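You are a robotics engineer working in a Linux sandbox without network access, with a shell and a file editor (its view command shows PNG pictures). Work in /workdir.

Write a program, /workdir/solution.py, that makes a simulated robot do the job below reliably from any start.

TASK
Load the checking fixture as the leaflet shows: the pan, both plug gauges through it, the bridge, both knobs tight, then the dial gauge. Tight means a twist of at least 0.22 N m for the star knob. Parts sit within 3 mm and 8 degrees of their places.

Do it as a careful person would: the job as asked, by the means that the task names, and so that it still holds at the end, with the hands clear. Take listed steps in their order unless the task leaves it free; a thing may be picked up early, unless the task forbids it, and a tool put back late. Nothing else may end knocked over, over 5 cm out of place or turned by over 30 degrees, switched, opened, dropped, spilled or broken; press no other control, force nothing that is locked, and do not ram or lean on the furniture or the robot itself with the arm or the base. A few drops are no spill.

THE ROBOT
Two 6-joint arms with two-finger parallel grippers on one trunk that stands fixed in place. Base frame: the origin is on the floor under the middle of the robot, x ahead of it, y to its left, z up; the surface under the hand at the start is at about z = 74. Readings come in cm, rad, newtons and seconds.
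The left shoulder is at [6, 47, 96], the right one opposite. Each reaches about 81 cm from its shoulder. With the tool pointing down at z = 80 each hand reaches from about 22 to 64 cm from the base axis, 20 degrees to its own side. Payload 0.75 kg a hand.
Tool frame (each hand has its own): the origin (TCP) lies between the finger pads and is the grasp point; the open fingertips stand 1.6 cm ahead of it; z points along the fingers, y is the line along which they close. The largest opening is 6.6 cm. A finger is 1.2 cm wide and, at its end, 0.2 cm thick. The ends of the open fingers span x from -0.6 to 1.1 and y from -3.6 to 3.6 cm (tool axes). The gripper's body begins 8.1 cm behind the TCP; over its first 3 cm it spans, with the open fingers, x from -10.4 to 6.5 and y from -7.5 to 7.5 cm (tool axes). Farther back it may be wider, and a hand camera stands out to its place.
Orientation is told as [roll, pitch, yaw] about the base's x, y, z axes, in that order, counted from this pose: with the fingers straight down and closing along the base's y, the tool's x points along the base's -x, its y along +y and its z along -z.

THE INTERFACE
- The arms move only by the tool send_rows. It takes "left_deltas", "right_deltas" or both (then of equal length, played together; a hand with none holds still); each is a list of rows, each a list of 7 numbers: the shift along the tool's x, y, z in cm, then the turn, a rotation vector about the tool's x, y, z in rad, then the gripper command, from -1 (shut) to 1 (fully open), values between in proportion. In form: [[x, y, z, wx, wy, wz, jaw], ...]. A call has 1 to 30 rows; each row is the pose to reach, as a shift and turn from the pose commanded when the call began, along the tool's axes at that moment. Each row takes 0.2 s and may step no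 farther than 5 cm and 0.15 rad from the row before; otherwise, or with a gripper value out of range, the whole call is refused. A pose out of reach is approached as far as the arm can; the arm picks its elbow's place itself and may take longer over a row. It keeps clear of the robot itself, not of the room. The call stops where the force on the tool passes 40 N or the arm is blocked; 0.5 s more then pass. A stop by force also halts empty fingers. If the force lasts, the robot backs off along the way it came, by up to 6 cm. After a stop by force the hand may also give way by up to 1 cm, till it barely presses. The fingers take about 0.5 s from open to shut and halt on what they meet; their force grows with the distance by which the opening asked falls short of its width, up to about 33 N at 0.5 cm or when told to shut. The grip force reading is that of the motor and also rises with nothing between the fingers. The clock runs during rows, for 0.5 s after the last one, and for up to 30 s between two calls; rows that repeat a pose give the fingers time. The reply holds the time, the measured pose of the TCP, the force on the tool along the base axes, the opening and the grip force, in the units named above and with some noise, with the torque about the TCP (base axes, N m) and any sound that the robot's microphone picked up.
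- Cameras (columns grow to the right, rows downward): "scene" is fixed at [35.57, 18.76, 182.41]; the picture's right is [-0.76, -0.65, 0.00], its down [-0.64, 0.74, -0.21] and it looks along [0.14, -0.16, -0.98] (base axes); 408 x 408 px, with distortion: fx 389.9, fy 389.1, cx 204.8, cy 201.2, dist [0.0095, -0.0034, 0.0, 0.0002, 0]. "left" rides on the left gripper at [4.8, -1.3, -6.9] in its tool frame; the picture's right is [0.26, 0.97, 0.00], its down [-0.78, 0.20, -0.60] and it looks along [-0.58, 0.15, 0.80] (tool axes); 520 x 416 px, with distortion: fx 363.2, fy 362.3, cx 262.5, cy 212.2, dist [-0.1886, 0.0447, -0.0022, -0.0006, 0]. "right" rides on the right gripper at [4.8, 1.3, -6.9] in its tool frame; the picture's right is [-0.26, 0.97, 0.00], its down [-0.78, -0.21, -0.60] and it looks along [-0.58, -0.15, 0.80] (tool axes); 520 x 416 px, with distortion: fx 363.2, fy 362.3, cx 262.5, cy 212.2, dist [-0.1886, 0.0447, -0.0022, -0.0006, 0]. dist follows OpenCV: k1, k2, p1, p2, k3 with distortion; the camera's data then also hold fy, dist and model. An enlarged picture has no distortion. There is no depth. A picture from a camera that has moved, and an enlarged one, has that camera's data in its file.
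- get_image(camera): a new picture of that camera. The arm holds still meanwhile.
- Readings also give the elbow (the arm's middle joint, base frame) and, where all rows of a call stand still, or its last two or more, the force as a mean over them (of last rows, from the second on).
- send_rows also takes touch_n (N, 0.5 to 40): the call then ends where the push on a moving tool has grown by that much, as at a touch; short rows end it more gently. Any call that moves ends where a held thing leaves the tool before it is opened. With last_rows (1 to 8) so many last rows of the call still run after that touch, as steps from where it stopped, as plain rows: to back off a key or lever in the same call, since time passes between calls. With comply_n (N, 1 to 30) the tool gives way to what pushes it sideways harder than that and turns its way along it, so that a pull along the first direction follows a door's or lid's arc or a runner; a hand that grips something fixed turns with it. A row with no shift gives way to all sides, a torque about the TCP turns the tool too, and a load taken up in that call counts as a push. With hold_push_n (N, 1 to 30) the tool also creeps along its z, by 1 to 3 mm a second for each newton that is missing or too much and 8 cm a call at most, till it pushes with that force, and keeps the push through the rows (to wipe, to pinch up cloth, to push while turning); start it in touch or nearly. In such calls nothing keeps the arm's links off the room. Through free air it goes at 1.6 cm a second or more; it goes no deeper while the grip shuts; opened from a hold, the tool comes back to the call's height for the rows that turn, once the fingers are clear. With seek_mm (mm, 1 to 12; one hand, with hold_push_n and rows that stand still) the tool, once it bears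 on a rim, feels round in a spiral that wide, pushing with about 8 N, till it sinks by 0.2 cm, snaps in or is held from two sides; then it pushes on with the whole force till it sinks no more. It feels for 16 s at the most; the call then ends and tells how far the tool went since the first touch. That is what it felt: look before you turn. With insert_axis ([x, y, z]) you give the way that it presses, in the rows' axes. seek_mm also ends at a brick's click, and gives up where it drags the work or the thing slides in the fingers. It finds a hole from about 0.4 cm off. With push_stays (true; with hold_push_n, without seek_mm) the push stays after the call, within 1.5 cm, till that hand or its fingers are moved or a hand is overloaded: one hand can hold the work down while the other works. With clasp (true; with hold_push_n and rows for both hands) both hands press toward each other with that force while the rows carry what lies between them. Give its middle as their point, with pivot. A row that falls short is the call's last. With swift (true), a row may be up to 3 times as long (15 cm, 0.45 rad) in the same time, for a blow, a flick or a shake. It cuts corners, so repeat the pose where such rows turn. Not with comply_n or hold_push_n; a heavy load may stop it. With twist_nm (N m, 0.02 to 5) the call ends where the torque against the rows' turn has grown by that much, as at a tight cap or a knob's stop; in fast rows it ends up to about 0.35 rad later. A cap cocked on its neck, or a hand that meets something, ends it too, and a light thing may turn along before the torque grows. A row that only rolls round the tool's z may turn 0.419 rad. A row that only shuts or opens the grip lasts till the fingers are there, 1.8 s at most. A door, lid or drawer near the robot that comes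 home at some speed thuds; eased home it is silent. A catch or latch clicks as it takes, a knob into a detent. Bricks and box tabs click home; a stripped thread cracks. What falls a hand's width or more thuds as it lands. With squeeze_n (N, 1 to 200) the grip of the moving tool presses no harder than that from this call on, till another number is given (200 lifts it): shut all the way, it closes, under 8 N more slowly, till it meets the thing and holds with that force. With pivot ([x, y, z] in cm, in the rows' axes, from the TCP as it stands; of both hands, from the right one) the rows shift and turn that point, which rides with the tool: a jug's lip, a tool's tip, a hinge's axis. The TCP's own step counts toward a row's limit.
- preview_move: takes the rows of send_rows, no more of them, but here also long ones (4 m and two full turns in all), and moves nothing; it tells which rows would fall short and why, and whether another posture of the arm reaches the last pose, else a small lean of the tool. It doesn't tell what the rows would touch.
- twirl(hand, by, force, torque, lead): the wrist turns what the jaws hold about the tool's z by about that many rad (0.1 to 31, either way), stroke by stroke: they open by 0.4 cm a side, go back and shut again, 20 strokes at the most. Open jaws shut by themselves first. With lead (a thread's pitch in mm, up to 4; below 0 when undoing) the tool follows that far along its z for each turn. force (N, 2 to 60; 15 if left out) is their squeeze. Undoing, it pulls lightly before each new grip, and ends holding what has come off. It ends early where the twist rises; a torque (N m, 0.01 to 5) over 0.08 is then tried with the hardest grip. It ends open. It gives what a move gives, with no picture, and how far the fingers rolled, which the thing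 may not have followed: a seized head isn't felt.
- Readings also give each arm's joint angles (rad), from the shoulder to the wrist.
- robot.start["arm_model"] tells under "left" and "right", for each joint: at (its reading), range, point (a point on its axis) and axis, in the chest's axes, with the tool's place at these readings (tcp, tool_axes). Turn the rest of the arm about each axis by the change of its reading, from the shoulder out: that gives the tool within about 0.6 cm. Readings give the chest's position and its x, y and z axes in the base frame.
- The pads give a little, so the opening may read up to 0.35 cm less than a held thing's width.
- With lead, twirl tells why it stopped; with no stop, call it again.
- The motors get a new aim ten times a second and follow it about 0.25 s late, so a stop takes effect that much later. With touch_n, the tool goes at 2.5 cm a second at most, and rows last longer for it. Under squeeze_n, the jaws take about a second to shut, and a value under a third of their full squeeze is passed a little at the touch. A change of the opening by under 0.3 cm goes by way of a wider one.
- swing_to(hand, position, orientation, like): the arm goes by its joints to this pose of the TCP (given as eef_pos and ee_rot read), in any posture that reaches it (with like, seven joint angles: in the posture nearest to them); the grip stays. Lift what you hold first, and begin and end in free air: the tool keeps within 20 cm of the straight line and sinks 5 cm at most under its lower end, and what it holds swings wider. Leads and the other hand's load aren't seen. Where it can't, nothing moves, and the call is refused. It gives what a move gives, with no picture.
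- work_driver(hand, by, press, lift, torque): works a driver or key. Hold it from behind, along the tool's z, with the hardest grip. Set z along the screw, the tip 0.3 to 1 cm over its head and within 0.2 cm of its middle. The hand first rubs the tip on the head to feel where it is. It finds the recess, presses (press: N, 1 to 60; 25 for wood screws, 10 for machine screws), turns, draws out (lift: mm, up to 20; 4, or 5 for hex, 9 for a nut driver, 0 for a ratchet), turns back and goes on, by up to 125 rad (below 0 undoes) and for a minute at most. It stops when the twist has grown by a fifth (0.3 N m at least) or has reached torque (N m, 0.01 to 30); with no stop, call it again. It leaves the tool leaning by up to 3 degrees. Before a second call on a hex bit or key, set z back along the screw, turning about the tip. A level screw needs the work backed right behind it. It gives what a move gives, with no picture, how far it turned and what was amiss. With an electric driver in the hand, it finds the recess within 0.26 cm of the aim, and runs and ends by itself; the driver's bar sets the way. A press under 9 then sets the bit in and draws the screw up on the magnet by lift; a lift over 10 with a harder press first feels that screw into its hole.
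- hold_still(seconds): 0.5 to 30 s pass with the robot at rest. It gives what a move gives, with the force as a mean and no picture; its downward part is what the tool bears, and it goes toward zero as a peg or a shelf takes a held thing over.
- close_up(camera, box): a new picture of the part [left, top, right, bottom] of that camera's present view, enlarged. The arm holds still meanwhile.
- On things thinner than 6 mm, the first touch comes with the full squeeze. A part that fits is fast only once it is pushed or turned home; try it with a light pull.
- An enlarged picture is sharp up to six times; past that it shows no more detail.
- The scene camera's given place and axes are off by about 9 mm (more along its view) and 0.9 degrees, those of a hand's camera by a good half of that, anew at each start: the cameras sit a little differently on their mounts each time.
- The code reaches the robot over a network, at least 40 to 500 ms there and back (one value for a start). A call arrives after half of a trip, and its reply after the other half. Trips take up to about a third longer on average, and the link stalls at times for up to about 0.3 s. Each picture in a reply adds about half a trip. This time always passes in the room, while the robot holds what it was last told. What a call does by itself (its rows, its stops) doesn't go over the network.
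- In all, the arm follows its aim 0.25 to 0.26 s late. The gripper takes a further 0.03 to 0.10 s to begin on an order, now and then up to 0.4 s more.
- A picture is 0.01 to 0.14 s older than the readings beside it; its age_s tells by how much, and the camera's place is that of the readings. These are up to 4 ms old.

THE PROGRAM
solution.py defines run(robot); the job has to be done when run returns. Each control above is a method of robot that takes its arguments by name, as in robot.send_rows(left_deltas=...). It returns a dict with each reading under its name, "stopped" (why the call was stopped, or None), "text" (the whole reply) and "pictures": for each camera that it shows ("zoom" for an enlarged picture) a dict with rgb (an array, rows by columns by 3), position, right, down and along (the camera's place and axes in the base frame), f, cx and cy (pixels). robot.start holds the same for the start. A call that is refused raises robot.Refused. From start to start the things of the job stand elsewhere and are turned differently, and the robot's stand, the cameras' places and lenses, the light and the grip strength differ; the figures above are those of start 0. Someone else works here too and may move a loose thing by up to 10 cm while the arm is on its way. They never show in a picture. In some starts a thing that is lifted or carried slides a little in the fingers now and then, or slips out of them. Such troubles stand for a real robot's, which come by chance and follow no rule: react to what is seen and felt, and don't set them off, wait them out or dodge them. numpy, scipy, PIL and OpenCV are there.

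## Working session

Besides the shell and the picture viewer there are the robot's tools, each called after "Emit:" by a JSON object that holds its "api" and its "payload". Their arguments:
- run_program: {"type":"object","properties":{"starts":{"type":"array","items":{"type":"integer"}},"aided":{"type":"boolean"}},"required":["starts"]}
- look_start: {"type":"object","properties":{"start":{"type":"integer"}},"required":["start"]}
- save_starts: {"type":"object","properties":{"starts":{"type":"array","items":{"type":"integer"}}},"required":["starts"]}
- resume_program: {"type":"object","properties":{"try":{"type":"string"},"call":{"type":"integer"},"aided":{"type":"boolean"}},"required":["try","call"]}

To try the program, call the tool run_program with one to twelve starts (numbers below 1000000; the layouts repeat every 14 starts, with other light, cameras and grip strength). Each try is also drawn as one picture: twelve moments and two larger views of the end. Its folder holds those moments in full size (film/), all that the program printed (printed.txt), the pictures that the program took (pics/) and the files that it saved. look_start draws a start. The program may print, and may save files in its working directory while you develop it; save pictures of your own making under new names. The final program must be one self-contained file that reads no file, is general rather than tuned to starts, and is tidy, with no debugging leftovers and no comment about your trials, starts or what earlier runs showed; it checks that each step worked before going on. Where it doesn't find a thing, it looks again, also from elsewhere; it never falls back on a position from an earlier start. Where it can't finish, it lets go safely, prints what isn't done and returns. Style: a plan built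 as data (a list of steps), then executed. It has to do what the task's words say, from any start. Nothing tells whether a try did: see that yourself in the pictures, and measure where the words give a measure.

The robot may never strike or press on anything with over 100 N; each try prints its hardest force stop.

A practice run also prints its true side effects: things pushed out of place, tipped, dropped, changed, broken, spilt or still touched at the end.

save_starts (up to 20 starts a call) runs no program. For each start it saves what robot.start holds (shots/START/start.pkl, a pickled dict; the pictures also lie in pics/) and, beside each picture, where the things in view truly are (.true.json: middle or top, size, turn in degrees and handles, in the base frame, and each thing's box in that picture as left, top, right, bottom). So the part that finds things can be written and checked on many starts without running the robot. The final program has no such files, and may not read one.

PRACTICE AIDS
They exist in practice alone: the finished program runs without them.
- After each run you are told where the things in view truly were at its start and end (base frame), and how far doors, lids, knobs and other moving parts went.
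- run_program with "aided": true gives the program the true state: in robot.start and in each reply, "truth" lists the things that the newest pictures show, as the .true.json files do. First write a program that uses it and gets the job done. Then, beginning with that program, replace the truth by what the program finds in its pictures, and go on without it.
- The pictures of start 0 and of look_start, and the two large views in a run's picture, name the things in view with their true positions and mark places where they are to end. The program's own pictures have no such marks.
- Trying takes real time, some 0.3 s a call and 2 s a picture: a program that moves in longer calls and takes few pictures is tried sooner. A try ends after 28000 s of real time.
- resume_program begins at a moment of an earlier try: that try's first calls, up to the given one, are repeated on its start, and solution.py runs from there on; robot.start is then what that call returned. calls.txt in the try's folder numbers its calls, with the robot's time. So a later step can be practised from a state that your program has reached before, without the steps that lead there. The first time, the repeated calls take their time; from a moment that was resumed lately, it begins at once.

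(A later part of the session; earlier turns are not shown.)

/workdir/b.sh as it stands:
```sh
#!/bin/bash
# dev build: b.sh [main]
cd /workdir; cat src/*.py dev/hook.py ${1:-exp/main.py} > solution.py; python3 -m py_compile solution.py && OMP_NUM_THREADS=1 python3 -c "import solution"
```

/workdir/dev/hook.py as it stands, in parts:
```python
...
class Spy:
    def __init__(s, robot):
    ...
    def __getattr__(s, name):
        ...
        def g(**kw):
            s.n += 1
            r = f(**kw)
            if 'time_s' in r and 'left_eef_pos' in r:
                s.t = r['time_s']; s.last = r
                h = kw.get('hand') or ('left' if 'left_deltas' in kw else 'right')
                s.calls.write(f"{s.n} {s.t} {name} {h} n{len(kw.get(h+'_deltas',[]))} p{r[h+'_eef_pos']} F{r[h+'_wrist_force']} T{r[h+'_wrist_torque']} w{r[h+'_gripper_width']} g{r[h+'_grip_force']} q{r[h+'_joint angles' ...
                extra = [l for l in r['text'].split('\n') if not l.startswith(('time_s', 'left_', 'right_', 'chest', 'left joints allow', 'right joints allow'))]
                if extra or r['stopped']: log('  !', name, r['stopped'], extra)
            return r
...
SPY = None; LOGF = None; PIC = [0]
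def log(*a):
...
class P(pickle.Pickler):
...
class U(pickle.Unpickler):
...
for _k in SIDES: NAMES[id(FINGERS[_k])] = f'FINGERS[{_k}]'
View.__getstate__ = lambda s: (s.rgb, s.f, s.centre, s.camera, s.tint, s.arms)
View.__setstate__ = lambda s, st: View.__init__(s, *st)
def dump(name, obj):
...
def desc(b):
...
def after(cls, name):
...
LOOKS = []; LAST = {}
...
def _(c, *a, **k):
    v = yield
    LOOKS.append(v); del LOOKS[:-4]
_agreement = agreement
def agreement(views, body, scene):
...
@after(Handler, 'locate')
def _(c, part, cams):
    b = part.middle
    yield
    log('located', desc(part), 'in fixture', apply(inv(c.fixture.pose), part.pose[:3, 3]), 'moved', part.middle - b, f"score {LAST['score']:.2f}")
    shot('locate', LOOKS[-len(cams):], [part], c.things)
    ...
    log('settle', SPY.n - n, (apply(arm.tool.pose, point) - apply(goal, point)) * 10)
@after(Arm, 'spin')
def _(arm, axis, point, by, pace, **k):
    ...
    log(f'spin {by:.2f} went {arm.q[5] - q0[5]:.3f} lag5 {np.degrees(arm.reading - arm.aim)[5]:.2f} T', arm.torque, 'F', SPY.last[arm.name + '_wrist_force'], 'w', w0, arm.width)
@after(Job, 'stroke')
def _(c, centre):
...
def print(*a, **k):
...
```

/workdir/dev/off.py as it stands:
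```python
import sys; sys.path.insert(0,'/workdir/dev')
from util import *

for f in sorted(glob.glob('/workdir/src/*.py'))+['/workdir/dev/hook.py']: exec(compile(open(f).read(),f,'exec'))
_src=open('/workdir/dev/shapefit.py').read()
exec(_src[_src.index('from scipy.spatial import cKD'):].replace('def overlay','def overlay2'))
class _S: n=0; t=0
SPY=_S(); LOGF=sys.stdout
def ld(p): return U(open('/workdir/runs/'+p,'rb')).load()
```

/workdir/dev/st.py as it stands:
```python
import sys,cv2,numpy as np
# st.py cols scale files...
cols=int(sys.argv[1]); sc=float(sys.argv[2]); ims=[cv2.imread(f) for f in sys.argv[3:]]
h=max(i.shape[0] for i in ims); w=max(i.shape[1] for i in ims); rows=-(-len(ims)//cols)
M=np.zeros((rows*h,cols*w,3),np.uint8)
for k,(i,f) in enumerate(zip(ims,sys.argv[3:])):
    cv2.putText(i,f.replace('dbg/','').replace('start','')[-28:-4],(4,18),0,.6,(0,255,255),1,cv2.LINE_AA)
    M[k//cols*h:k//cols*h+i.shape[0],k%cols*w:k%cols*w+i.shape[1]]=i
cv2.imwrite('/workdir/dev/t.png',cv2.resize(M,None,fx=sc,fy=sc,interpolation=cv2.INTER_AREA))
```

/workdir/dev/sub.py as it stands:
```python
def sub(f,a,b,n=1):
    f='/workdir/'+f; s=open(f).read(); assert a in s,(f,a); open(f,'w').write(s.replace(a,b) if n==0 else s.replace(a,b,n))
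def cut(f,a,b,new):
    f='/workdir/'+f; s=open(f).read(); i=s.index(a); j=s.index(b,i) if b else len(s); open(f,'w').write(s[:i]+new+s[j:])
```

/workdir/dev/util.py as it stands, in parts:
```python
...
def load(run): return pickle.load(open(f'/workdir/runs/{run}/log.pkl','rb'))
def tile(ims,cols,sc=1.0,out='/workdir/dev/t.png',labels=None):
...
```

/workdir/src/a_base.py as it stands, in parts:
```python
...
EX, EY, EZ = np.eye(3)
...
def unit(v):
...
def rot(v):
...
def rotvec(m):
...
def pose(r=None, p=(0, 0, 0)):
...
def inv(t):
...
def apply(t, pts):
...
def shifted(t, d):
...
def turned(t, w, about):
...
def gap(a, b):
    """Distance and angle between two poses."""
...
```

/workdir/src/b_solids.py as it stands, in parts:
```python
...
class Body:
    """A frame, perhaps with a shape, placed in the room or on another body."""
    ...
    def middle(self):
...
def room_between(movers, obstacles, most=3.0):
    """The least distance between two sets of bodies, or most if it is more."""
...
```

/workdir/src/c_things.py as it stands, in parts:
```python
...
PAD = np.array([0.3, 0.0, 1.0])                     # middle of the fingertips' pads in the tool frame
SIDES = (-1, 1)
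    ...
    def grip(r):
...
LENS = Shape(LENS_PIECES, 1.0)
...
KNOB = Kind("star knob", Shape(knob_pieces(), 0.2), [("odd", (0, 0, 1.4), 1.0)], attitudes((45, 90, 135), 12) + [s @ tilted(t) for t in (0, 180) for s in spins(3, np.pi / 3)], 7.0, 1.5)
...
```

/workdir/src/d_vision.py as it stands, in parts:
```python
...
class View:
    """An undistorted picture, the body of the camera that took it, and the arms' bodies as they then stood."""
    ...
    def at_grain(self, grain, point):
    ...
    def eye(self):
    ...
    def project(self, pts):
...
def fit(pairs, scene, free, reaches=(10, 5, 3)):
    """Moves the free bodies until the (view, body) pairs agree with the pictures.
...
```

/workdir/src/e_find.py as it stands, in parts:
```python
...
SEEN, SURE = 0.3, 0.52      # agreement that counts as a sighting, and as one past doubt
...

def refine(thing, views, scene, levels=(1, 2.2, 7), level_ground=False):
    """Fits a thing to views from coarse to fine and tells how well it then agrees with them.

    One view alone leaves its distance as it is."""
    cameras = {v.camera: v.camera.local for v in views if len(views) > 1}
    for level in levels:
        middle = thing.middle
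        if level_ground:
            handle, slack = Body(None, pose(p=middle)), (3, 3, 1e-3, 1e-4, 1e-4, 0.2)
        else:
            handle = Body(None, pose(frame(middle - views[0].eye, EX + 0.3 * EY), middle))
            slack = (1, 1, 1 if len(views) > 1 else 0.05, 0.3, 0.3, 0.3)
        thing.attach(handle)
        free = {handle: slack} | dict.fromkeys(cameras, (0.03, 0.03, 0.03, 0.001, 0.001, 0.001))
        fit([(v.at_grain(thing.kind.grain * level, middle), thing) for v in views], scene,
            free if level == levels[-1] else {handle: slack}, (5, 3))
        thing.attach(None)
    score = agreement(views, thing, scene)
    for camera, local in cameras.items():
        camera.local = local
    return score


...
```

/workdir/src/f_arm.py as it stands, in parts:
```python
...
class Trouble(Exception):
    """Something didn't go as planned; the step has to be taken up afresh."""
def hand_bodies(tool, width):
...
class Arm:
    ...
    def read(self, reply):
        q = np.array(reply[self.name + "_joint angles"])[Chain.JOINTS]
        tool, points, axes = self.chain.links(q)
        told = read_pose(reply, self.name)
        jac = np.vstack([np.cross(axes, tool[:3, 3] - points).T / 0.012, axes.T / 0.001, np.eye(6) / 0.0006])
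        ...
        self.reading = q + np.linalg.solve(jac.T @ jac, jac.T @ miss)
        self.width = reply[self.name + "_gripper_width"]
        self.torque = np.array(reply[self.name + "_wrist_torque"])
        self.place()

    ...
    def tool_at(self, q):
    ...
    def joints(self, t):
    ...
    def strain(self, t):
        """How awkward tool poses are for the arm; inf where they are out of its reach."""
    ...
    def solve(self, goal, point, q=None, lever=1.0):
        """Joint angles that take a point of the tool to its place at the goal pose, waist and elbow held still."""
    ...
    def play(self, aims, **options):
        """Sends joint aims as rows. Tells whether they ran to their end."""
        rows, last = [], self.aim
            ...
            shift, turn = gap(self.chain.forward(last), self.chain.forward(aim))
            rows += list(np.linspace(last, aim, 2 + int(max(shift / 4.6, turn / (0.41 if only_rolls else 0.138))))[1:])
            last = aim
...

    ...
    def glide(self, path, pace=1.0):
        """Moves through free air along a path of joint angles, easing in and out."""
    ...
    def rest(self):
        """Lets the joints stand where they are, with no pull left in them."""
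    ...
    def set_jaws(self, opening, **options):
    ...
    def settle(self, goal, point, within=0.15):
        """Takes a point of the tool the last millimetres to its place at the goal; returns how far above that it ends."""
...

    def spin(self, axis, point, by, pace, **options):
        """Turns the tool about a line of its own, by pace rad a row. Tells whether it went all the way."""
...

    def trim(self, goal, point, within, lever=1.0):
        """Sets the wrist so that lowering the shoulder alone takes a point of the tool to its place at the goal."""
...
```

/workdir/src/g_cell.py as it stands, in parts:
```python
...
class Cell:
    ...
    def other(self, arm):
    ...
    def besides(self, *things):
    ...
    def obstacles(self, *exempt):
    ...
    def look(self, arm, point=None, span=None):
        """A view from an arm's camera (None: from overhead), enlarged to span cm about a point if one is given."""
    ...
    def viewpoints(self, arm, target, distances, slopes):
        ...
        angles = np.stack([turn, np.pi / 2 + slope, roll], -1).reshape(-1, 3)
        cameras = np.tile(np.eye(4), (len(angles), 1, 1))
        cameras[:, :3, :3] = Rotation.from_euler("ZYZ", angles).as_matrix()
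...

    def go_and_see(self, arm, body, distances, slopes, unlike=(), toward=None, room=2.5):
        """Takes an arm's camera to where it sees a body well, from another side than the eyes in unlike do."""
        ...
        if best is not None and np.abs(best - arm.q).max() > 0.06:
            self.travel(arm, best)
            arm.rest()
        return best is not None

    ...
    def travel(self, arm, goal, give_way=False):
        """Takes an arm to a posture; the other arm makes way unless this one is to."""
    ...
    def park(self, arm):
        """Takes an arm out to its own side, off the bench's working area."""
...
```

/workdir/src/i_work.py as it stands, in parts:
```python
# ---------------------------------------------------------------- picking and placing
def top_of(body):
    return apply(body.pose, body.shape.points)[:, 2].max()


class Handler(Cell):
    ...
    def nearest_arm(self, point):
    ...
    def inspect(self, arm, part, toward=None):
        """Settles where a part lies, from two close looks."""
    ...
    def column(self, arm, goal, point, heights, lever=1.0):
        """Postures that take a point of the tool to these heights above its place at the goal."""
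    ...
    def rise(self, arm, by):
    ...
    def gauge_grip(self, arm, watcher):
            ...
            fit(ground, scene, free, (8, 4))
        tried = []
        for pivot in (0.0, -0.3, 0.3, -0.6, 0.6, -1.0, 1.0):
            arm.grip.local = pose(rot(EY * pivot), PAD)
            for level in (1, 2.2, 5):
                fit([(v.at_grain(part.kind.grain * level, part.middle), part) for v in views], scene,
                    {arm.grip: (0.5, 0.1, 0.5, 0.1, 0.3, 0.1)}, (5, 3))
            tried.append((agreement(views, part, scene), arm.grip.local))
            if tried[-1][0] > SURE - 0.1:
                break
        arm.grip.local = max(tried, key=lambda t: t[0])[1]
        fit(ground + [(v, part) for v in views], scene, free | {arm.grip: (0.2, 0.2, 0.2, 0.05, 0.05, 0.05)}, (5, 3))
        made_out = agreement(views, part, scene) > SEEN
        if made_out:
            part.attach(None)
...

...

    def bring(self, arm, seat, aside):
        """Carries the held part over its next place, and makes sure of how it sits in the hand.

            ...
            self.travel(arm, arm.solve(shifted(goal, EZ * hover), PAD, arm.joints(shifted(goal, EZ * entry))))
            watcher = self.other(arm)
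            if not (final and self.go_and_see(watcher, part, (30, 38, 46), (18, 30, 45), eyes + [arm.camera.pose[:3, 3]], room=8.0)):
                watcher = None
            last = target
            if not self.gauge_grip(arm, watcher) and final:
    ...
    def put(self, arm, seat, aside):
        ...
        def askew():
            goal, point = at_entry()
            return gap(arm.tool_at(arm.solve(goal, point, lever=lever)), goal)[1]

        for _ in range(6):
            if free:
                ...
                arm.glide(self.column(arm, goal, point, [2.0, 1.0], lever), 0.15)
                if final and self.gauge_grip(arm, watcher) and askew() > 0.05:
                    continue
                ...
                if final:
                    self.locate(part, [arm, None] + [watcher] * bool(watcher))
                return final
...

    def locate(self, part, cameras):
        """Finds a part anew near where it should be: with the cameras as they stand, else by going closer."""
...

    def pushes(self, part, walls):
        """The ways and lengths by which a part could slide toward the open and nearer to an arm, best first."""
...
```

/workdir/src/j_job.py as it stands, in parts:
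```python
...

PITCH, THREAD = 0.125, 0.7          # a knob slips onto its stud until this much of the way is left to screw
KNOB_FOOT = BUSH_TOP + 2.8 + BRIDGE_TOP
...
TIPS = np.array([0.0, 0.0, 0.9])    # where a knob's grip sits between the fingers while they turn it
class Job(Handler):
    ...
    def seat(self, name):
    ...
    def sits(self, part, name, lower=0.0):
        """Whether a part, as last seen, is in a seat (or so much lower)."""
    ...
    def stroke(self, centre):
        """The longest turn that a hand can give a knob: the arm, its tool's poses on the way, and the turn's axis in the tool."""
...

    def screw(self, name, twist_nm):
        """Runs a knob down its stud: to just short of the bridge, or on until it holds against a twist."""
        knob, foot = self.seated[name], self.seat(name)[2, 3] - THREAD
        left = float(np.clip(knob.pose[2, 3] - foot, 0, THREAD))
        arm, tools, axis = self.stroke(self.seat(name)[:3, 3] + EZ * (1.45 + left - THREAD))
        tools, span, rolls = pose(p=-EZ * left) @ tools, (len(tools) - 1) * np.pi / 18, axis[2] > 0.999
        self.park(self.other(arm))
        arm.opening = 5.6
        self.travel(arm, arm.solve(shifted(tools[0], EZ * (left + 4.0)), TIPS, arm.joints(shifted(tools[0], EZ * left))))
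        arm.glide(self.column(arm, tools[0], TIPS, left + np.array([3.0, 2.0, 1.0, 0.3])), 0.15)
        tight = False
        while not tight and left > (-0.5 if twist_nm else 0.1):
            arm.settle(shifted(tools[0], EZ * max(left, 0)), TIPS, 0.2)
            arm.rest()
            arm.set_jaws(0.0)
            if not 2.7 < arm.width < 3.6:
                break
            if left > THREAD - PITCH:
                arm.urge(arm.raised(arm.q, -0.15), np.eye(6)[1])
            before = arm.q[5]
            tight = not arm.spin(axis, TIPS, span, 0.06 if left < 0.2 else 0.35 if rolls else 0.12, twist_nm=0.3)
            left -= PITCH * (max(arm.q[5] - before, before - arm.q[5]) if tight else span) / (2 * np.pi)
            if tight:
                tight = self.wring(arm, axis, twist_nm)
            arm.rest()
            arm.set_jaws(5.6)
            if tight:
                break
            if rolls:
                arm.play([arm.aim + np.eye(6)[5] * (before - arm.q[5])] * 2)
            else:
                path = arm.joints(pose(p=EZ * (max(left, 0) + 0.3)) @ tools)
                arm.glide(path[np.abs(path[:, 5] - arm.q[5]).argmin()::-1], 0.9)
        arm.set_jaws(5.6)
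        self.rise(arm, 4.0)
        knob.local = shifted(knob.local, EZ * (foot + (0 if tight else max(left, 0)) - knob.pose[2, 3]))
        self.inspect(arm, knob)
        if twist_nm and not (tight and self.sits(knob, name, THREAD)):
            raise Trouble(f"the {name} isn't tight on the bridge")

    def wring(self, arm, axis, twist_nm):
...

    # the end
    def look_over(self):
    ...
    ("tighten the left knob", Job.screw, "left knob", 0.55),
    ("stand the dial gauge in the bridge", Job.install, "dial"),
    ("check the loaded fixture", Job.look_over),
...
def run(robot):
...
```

View /workdir/dev/t.png

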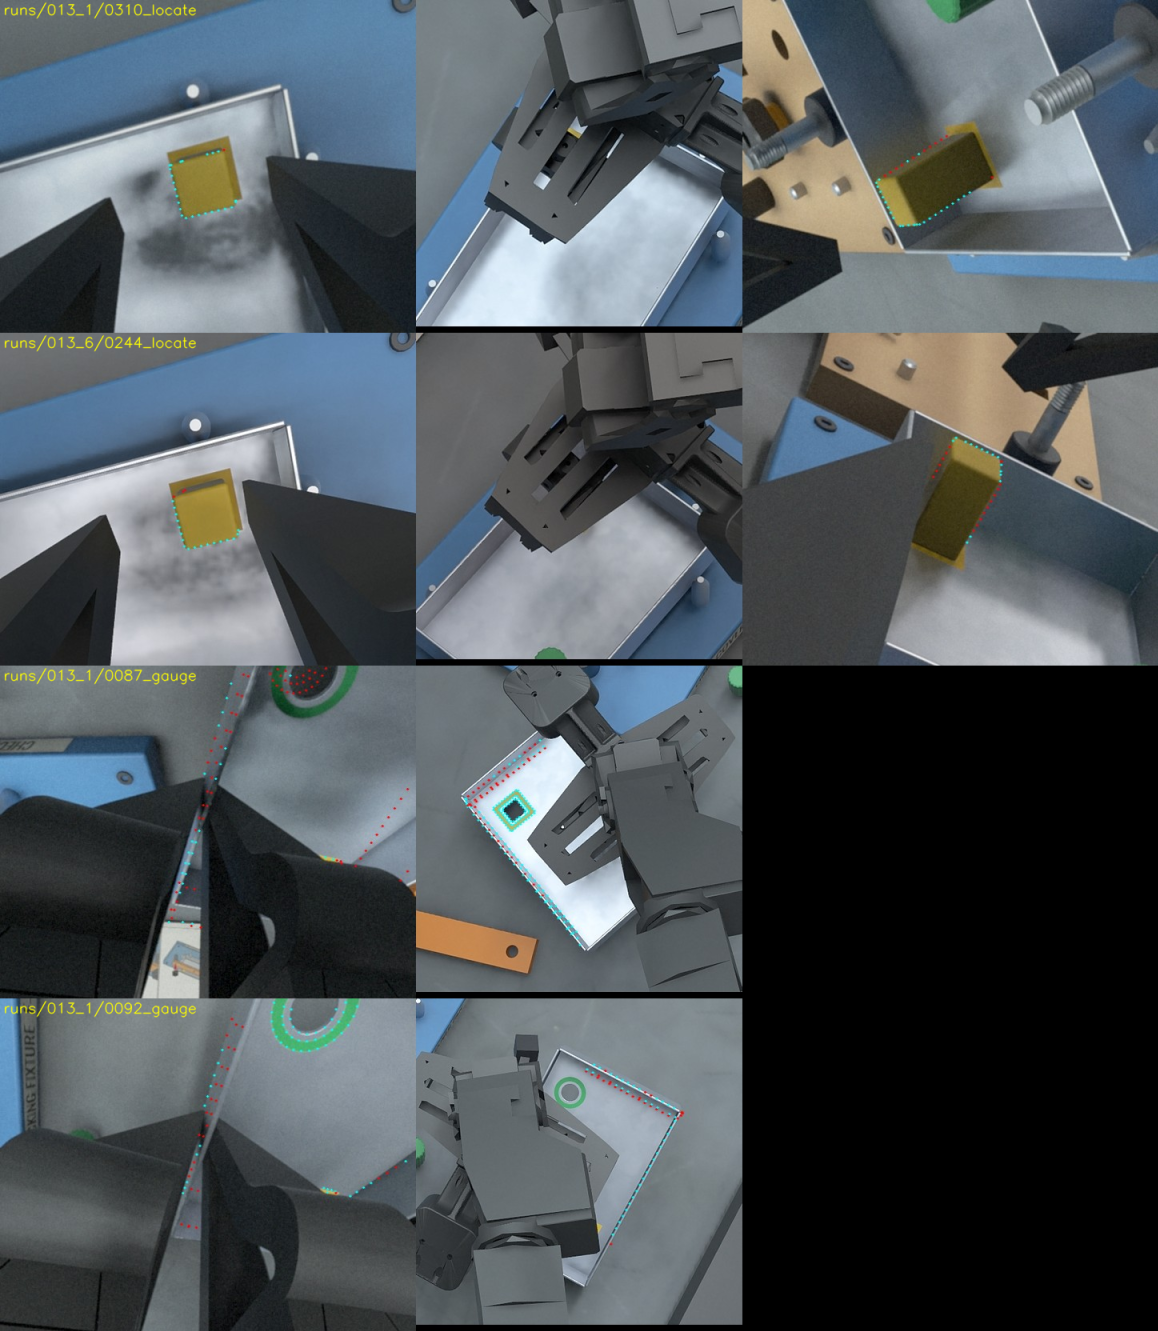

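```bash
cd /workdir && cat > /tmp/e.py <<'EOF'
from sub import *
# arm
sub('src/f_arm.py','''            rows += list(np.linspace(last, aim, 2 + int(max(shift / 4.6, turn / (0.41 if only_rolls else 0.138))))[1:])''',
'''            steps = abs(aim[5] - last[5]) / 0.41 if only_rolls else max(shift / 4.6, turn / 0.138)
            rows += list(np.linspace(last, aim, 2 + int(steps))[1:])''')
sub('src/f_arm.py','''        self.torque = np.array(reply[self.name + "_wrist_torque"])''','''        self.twist = -told[:3, 2] @ reply[self.name + "_wrist_torque"]''')
cut('src/f_arm.py','    def spin(','    def trim(','''    def spin(self, axis, point, by, pace):
        """Joint aims that turn the tool about a line of its own, by pace rad a row."""
        tool = self.tool.pose
        angles = np.linspace(0, by, int(abs(by) / pace) + 2)
        path = self.joints(np.array([tool @ turned(np.eye(4), axis * a, point) for a in angles]))
        way = np.clip(np.diff(path, axis=0) / 0.002, -1, 1)
        return self.aim + path[1:] - path[0] + way * self.DRAG

''')
# refine
cut('src/e_find.py','def refine(','    cameras =','''def refine(thing, views, scene, levels=(1, 2.2, 7), level_ground=False, doubt=1.0):
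    """Fits a thing to views from coarse to fine and tells how well it then agrees with them.

    One view alone leaves its distance as it is. Less doubt holds it nearer to where it was thought to be."""
''')
sub('src/e_find.py','free = {handle: slack} | dict','slack = np.multiply(slack, doubt)\n        free = {handle: slack} | dict')
# cell
sub('src/g_cell.py','''            self.travel(arm, best)
            arm.rest()
        return best''','''            self.travel(arm, best, give_way=self.other(arm).held is body)
            arm.rest()
        return best''')
# work
cut('src/i_work.py','        tried = []\n        for pivot','        made_out =','''        tried = []
        for levels, doubt, turn in [((5,), 0.1, 0 * EY)] + [((1, 2.2, 5), 1.0, turn) for turn in SWINGS]:
            arm.grip.local = pose(rot(turn), PAD)
            for level in levels:
                fit([(v.at_grain(part.kind.grain * level, part.middle), part) for v in views], scene,
                    {arm.grip: doubt * np.array([0.5, 0.1, 0.5, 0.1, 0.3, 0.1])}, (5, 3))
            shift, swing = gap(arm.grip.local, pose(p=PAD))
            tried.append((agreement(views, part, scene) - min(0.1 * shift + 0.4 * swing, 0.1), arm.grip.local))
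            if len(tried) > 1 and max(score for score, _ in tried) > SURE - 0.12:
                break
        arm.grip.local = max(tried, key=lambda t: t[0])[1]
        fit(ground + [(v, part) for v in views], scene, free | {arm.grip: (0.1, 0.1, 0.1, 0.02, 0.02, 0.02)}, (4, 3))
''')
sub('src/i_work.py','made_out = agreement(views, part, scene) > SEEN','made_out = agreement(views, part, scene) > SEEN + min(0.3 * gap(arm.grip.local, np.eye(4))[1], 0.1)')
sub('src/i_work.py','''def top_of(body):''','''SWINGS = [0 * EY] + [side * turn for turn in (0.08 * EX, 0.3 * EY, 0.6 * EY, EY) for side in SIDES]    # of a part in the fingers


def top_of(body):''')
cut('src/i_work.py','            watcher = self.other(arm)\n            if not (final','            last = target','''            watcher = self.post_watcher(arm, eyes) if final else None
''')
sub('src/i_work.py','''    def bring(self''','''    def post_watcher(self, arm, eyes):
        """Sets the other hand to watch a held part from the side, if it can, but not from where these eyes are."""
        across = unit(np.cross(arm.tool.pose[:3, 1], EZ))
        eyes = eyes + [arm.held.middle + side * across + 0.3 * EZ for side in SIDES]
        try:
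            return self.other(arm) if self.go_and_see(self.other(arm), arm.held, (30, 38, 46), (18, 30, 45), eyes, room=8.0) else None
        except Trouble:
            return None

    def bring(self''')
sub('src/i_work.py','''            return gap(arm.tool_at(arm.solve(goal, point, lever=lever)), goal)[1]

        for _ in range(6):''','''            off = rotvec(arm.tool_at(arm.solve(goal, point, lever=lever))[:3, :3] @ goal[:3, :3].T)
            return np.linalg.norm(off * [1, 1, lever > 1])

        for turn in range(6):''')
sub('src/i_work.py','askew() > 0.05:','askew() > 0.05 + 0.03 * turn:')
sub('src/i_work.py','self.locate(part, [arm, None] + [watcher] * bool(watcher))','self.locate(part, target, [arm, None] + [watcher] * bool(watcher))')
cut('src/i_work.py','    def locate(','    def pushes(','''    def locate(self, part, target, cameras):
        """Finds a part anew near its target: with the cameras as they stand, else by going closer."""
        views, scene = [self.look(camera, part.middle, 2 * part.shape.radius + 5) for camera in cameras], self.besides(part)
        found = [(refine(part, views, scene, levels=(2.2, 4, 7)) - 0.08, part.local)]
        part.local = target
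        found.append((refine(part, views, scene, levels=(7,), doubt=0.05), part.local))
        score, part.local = max(found, key=lambda t: t[0])
        if score < SEEN:
            self.inspect(self.nearest_arm(part.middle), part)

''')
# job
sub('src/j_job.py','< 0.24\n','< 0.3\n')
cut('src/j_job.py','    def screw(','    # the end','''    def screw(self, name, twist_nm):
        """Runs a knob down its stud as far as the bridge; with a twist, on until it holds against that."""
        knob, foot = self.seated[name], self.seat(name)[2, 3] - THREAD
        left = THREAD if knob.pose[2, 3] - foot > THREAD - 0.2 else max(knob.pose[2, 3] - foot, 0.0)
        arm, tools, axis = self.stroke(self.seat(name)[:3, 3] + EZ * (1.45 + left - THREAD))
        tools, span, rolls = pose(p=-EZ * left) @ tools, (len(tools) - 1) * np.pi / 18, axis[2] > 0.999
        self.park(self.other(arm))
        arm.opening, twists = 5.6, [0.0] * 3
        self.travel(arm, arm.solve(shifted(tools[0], EZ * (left + 4.0)), TIPS, arm.joints(shifted(tools[0], EZ * left))))
        arm.glide(self.column(arm, tools[0], TIPS, left + np.array([3.0, 2.0, 1.0, 0.3])), 0.15)

        def done():
            return min(twists[-3:]) > twist_nm or min(twists[-2:]) > 1.5 * twist_nm if twist_nm else left < 0.01

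        while left > -0.4:
            arm.settle(shifted(tools[0], EZ * max(left, 0)), TIPS, 0.2)
            arm.rest()
            arm.set_jaws(0.0)
            if not 2.7 < arm.width < 3.6:
                break
            before, turn = arm.q[5], span if twist_nm else min(span, left / LEAD)
            near = twist_nm and left - turn * LEAD < 0.0
            aims = arm.spin(axis, TIPS, turn, 0.35 if rolls and not near else 0.11)
            for piece in np.array_split(aims, 1 + len(aims) // 4 if near else 1):
                if not done() and arm.aim_known and arm.width > 2.7:
                    arm.play(list(piece))
                    left -= LEAD * turn * len(piece) / len(aims)
                    twists.append(arm.twist)
            arm.rest()
            arm.set_jaws(5.6)
            if done() or not arm.aim_known:
                break
            if rolls:
                arm.play([arm.aim + np.eye(6)[5] * (before - arm.q[5])] * 2)
            else:
                path = arm.joints(pose(p=EZ * (max(left, 0) + 0.3)) @ tools)
                arm.glide(path[np.abs(path[:, 5] - arm.q[5]).argmin()::-1], 0.9)
        arm.set_jaws(5.6)
        self.rise(arm, 4.0)
        reckoned = knob.local = shifted(knob.local, EZ * (foot + max(left, 0) - knob.pose[2, 3]))
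        self.inspect(arm, knob)
        if not (done() and self.sits(knob, name, THREAD) and knob.pose[2, 3] < foot + (0.3 if twist_nm else 0.15)):
            raise Trouble(f"the {name} isn't down on the bridge yet")
        knob.local = shifted(knob.local, EZ * (reckoned[2, 3] - knob.pose[2, 3]))

''')
sub('src/j_job.py','PITCH, THREAD = 0.125, 0.7          # a knob slips onto its stud until this much of the way is left to screw',
'THREAD = 0.7                        # a knob slips onto its stud until this much of the way is left to screw\nLEAD = 0.125 / (2 * np.pi)          # and then sinks this much for each rad')
sub('src/j_job.py','0.55),','0.3),',0)
sub('src/j_job.py','''    ("stand the dial''','''    ("try the right knob again", Job.screw, "right knob", 0.3),
    ("stand the dial''')
# hooks
cut('dev/hook.py',"@after(Arm, 'spin')","@after(Job, 'stroke')",'''SCREW = []
@after(Job, 'screw')
def _(c, name, twist_nm):
    SCREW[:] = [c, name]
    yield
    SCREW.clear()
@after(Arm, 'play')
def _(arm, aims, **k):
    q0, w0 = arm.q, arm.width
    r = yield
    if SCREW and arm.opening == 0 and len(aims) > 2:
        c, name = SCREW; tr = ''
        if 'truth' in SPY.start:
            tt = SPY.get_image(camera=arm.name).get('truth', []); at = c.seat(name)[1, 3] - arm.base[1, 3]
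            tr = [(t['centre'][2], t['yaw'], t['tilt']) for t in tt if 'bridge' in t['name'] or 'knob' in t['name'] and abs(t['centre'][1] - at) < 2 and t['centre'][2] > 80]
        log(f'spin n{len(aims)} went {np.degrees(arm.q[5] - q0[5]):.0f} lag5 {np.degrees(arm.reading - arm.aim)[5]:.2f} tw {arm.twist:.2f} Tz', SPY.last[arm.name + '_wrist_torque'][2], 'F', SPY.last[arm.name + '_wrist_force'], 'w', arm.width, 'tips', apply(inv(c.seat(name)) @ arm.tool.pose, TIPS), tr)
''')
sub('dev/hook.py',"def _(c, part, cams):\n    b = part.middle\n    yield","def _(c, part, target, cams):\n    b = part.middle\n    yield")
sub('dev/hook.py','''View.__getstate__ = lambda s: (s.rgb, s.f, s.centre, s.camera, s.tint, s.arms)
View.__setstate__ = lambda s, st: View.__init__(s, *st)''','''View.__getstate__ = lambda s: (cv2.imencode('.jpg', s.rgb, [1, 97, cv2.IMWRITE_JPEG_SAMPLING_FACTOR, cv2.IMWRITE_JPEG_SAMPLING_FACTOR_444])[1], s.f, s.centre, s.camera, s.tint, s.arms)
View.__setstate__ = lambda s, st: View.__init__(s, st[0] if st[0].ndim == 3 else cv2.imdecode(st[0], 1), *st[1:])''')
sub('dev/hook.py',"'left joints allow', 'right joints allow'))]","'left joints allow', 'right joints allow', 'stops so far', 'stopped in'))]")
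EOF
PYTHONPATH=dev python3 /tmp/e.py && ./b.sh; df -h . | tail -1; du -sh runs; ls runs/013_start1 runs/013_start1/pics | head -30; head -c 600 runs/013_start1/pics/$(ls runs/013_start1/pics | grep json | sed -n 20p); sed -n 60,70p runs/013_start1/calls.txt | cut -c1-200
```

```text
/dev/vda        252G  2.7G   79G   4% /
980M	runs
runs/013_start1:
calls.txt
calls_dev.txt
dbg
film
film.png
log.txt
pics
printed.txt
solution.py

runs/013_start1/pics:
000_left.json
000_left.png
000_right.json
000_right.png
000_scene.json
000_scene.png
007_zoom.json
007_zoom.png
008_zoom.json
008_zoom.png
009_zoom.json
009_zoom.png
010_zoom.json
010_zoom.png
011_zoom.json
011_zoom.png
012_zoom.json
012_zoom.png
{"position": [35.56, 13.15, 96.52], "right": [-0.7615, 0.0085, -0.6481], "down": [0.1598, 0.9716, -0.1749], "along": [0.6282, -0.2367, -0.7412], "f": 303.6, "cx": 262.1, "cy": 210.9, "age_s": 0.047}60 120.0 s send_rows
61 120.8 s send_rows
62 120.8 s close_up
63 125.8 s send_rows
64 126.6 s send_rows
65 126.7 s close_up
66 127.8 s send_rows
67 131.8 s send_rows
68 136.6 s send_rows
69 137.4 s send_rows
70 137.5 s close_up
```

```bash
cd /workdir && cat > /tmp/e.py <<'EOF'
from sub import *
sub('dev/hook.py','''    LOOKS.append(v); del LOOKS[:-4]
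''','''    LOOKS.append(v); del LOOKS[:-3]
    if LAST.get('keep'):
        f = io.BytesIO(); P(f).dump((c, LOOKS, LAST['keep'][-1])); LAST['state'] = f.getvalue()
def keeper(name):
    f = getattr(Handler, name)
    def g(c, *a):
        LAST.setdefault('keep', []).append(a); LAST['state'] = None
        try: return f(c, *a)
        finally:
            LAST['keep'].pop()
            if LAST['state'] and LOGF is not sys.stdout: os.makedirs('dbg', exist_ok=True); open(f'dbg/{SPY.n:04d}_{name}.pkl', 'wb').write(LAST['state'])
            LAST['state'] = None
    setattr(Handler, name, g)
for _n in ('gauge_grip', 'locate', 'inspect', 'check_unmoved'): keeper(_n)
''')
EOF
PYTHONPATH=dev python3 /tmp/e.py && ./b.sh; cd dev; cat > t4.py <<'EOF'
from off import *
ims=[]
for s in (18,21):
    d=pickle.load(open(f'fake{s}.pkl','rb')); b=d['big']; c=U(open(f'job{s}.pkl','rb')).load()
    v=View(b['rgb'][::8,::8],b['f'],(b['cx'],b['cy']),c.overhead); u,w=v.project(c.fixture.middle).astype(int)
    ims.append(cv2.resize(b['rgb'][max(w-700,0):w+700,max(u-700,0):u+700],(640,640),interpolation=cv2.INTER_AREA))
    for t in c.things: print(desc(t), np.degrees(np.arctan2(t.pose[1,1],t.pose[0,1])).round(), t.pose[:3,3])
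cv2.imwrite('t.png',np.hstack(ims)[:,:,::-1])
EOF
OMP_NUM_THREADS=1 python3 t4.py
```

```text
fixtur [54.4  -1.89 78.3 ] tilt 0.0 90.0 [54.4  -1.89 74.  ]
leafle [ 81.28 -11.55  87.3 ] tilt 0.0 91.0 [ 71.04 -11.82  74.  ]
rack [ 55.3  -30.36  76.8 ] tilt 0.0 90.0 [ 55.3  -30.36  74.  ]
bridge [60.39 27.94 74.59] tilt 0.0 96.0 [60.39 27.94 73.99]
pan [46.4  23.45 75.4 ] tilt 0.0 -113.0 [46.4  23.45 74.  ]
round  [38.8   2.29 76.21] tilt 0.8 90.0 [38.82  2.27 74.01]
square [ 47.03 -30.96  76.2 ] tilt 0.2 145.0 [ 47.04 -30.96  74.  ]
star k [64.08 -1.3  75.3 ] tilt 44.7 78.0 [63.39 -1.2  74.6 ]
star k [ 64.34 -33.92  75.  ] tilt 0.3 125.0 [ 64.34 -33.92  74.  ]
dial g [ 44.41 -15.72  75.33] tilt 66.0 -33.0 [ 45.94 -13.44  74.11]
fixtur [54.64 -1.21 78.3 ] tilt 0.0 90.0 [54.64 -1.21 74.  ]
leafle [85.73 -7.08 87.3 ] tilt 0.0 89.0 [75.48 -6.97 74.  ]
rack [ 55.72 -29.7   76.8 ] tilt 0.0 90.0 [ 55.72 -29.7   74.  ]
bridge [57.91 14.5  74.59] tilt 0.0 -179.0 [57.91 14.5  73.99]
pan [48.62 27.21 75.4 ] tilt 0.0 109.0 [48.62 27.21 74.  ]
round  [41.88 -4.33 76.21] tilt 0.7 132.0 [41.9  -4.31 74.01]
square [ 64.97 -16.21  76.23] tilt 3.5 109.0 [ 65.1  -16.18  74.03]
star k [ 43.15 -37.21  75.07] tilt 176.9 179.0 [ 43.12 -37.17  76.06]
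star k [ 47.7  -17.39  75.05] tilt 4.2 114.0 [ 47.77 -17.4   74.06]
dial g [ 44.92 -32.52  76.09] tilt 89.9 -31.0 [ 46.47 -29.95  76.09]
```

View /workdir/dev/t.png

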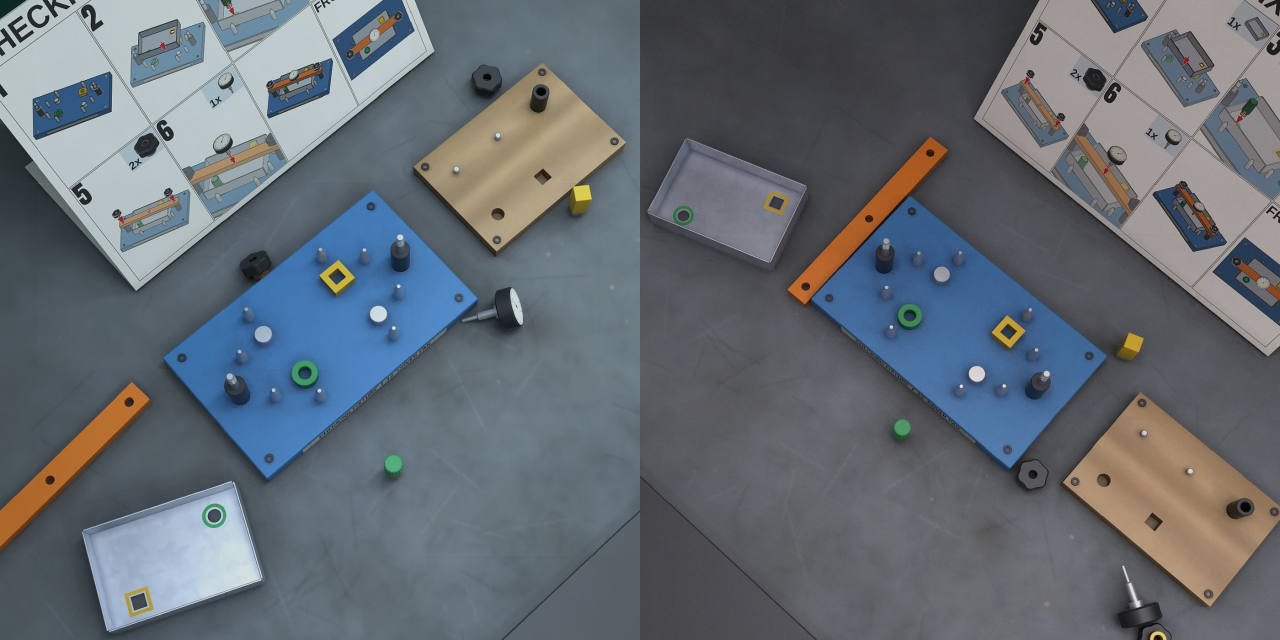

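```bash
cd /workdir/dev && cat > t3.py <<'EOF'
from off import *
c,_,_=ld('009_start18/dbg/ck_0073.pkl'); p=[t for t in c.things if t.kind is KNOB and t.middle[1]>-10][0]
ctr=apply(p.pose,1.4*EZ); print(p.pose[:3,2], apply(inv(c.fixture.pose),ctr), [np.linalg.norm((a.shoulder-p.middle)[:2]) for a in c.arms])
rng=np.random.default_rng(0); others=c.obstacles(p)
for arm in c.arms:
    Rs=Rotation.random(200000,random_state=1).as_matrix(); Rs=Rs[(Rs[:,2,2]<-.2)&(abs(Rs[:,2,1])<.6)]
    for depth in (0,.3):
        T=np.tile(np.eye(4),(len(Rs),1,1)); T[:,:3,:3]=Rs; T[:,:3,3]=ctr-Rs@(PAD+depth*EZ)
        ok=np.isfinite(arm.strain(T)); R=[]
        for t in T[ok][:1500]:
            b=Body(None,t); h=hand_bodies(b,4.7)
            R.append((room_between(h[:2],others,.8),room_between(h[2:]+[Body(LENS,parent=b)],others,2),np.degrees(np.arccos(-t[2,2])),t[2,1],np.degrees(np.arcsin(abs(t[:3,1]@p.pose[:3,2]))),arm.strain(t)))
        R=np.array(R); good=(R[:,0]>.1)&(R[:,1]>.5); print(arm.name,depth,ok.sum(),good.sum())
        for lo in range(0,60,10):
            g=good&(R[:,4]>=lo)&(R[:,4]<lo+10)
            if g.any(): print('  ',lo,g.sum(),R[g][np.minimum(R[g,0],R[g,1]/2).argmax()])
EOF
OMP_NUM_THREADS=1 python3 t3.py
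```

```text
[ 0.69 -0.11  0.71] [9.97 0.57 1.59] [np.float64(73.27795149258819), np.float64(71.85963311890707)]
left 0 35 0
left 0.3 335 0
right 0 1450 0
right 0.3 1781 1
   0 1 [ 0.17  0.6  40.66  0.38  3.82  0.33]
```

```bash
cd /workdir && python3 dev/st.py 3 0.8 runs/013_start1/pics/{170,289,341,405}_zoom.png runs/013_start3/pics/{456,1493}_zoom.png
```

```text
[ WARN:0@0.009] global loadsave.cpp:275 findDecoder imread_('runs/013_start1/pics/170_zoom.png'): can't open/read file: check file path/integrity
[ WARN:0@0.016] global loadsave.cpp:275 findDecoder imread_('runs/013_start1/pics/341_zoom.png'): can't open/read file: check file path/integrity
[ WARN:0@0.016] global loadsave.cpp:275 findDecoder imread_('runs/013_start1/pics/405_zoom.png'): can't open/read file: check file path/integrity
[ WARN:0@0.016] global loadsave.cpp:275 findDecoder imread_('runs/013_start3/pics/456_zoom.png'): can't open/read file: check file path/integrity
[ WARN:0@0.016] global loadsave.cpp:275 findDecoder imread_('runs/013_start3/pics/1493_zoom.png'): can't open/read file: check file path/integrity
Traceback (most recent call last):
  File "/workdir/dev/st.py", line 4, in <module>
    h=max(i.shape[0] for i in ims); w=max(i.shape[1] for i in ims); rows=-(-len(ims)//cols)
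  File "/workdir/dev/st.py", line 4, in <genexpr>
    h=max(i.shape[0] for i in ims); w=max(i.shape[1] for i in ims); rows=-(-len(ims)//cols)
          ^^^^^^^
AttributeError: 'NoneType' object has no attribute 'shape'
```

View /workdir/dev/t.png

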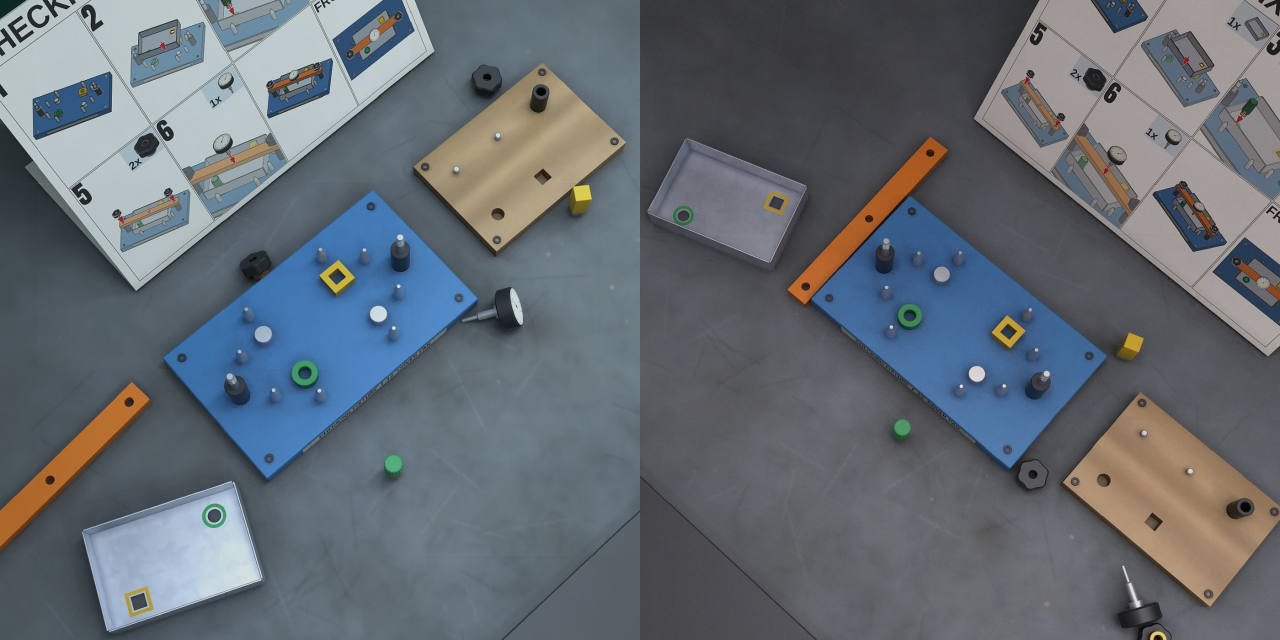

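```bash
cd /workdir && python3 - <<'EOF'
import json,glob,subprocess
out=[]
for r in ('013_start1','013_start3','013_start8'):
    fs=sorted(glob.glob(f'runs/{r}/pics/*_zoom.json')); last=None
    for i,f in enumerate(fs[2:],2):
        j=json.load(open(f)); k=json.load(open(fs[i-1]))
        if j['position']==k['position'] and j['position'][2]<130 and j['f']<k['f']+1 and (last is None or abs(last[0]-j['position'][0])>1):
            last=j['position']; out.append(f[:-4]+'png')
print(len(out)); subprocess.run(['python3','dev/st.py','4','0.7']+out[:12])
EOF
```

```text
13
```

View /workdir/dev/t.png

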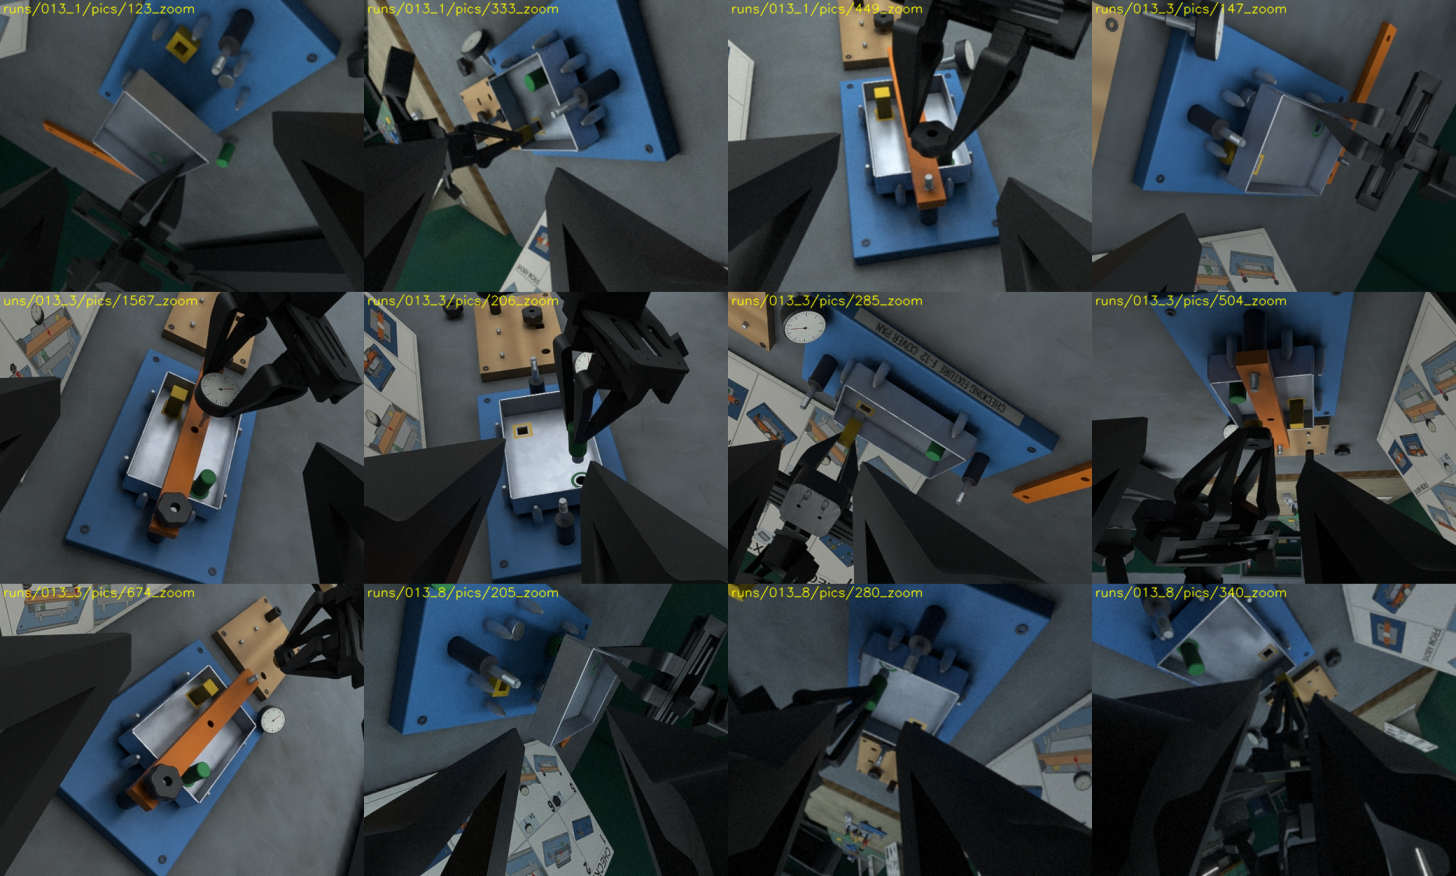

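```bash
cd /workdir && python3 - <<'EOF'
import cv2,numpy as np
a=cv2.imread('runs/013_start1/pics/333_zoom.png')[60:320,0:260]; b=cv2.imread('runs/013_start3/pics/206_zoom.png')[0:260,230:490]
m=np.hstack([cv2.resize(i,None,fx=2.4,fy=2.4,interpolation=cv2.INTER_CUBIC) for i in (a,b)])
cv2.imwrite('dev/t.png',(255*(m/255.)**.5).astype(np.uint8))
EOF
```

```text
(no output)
```

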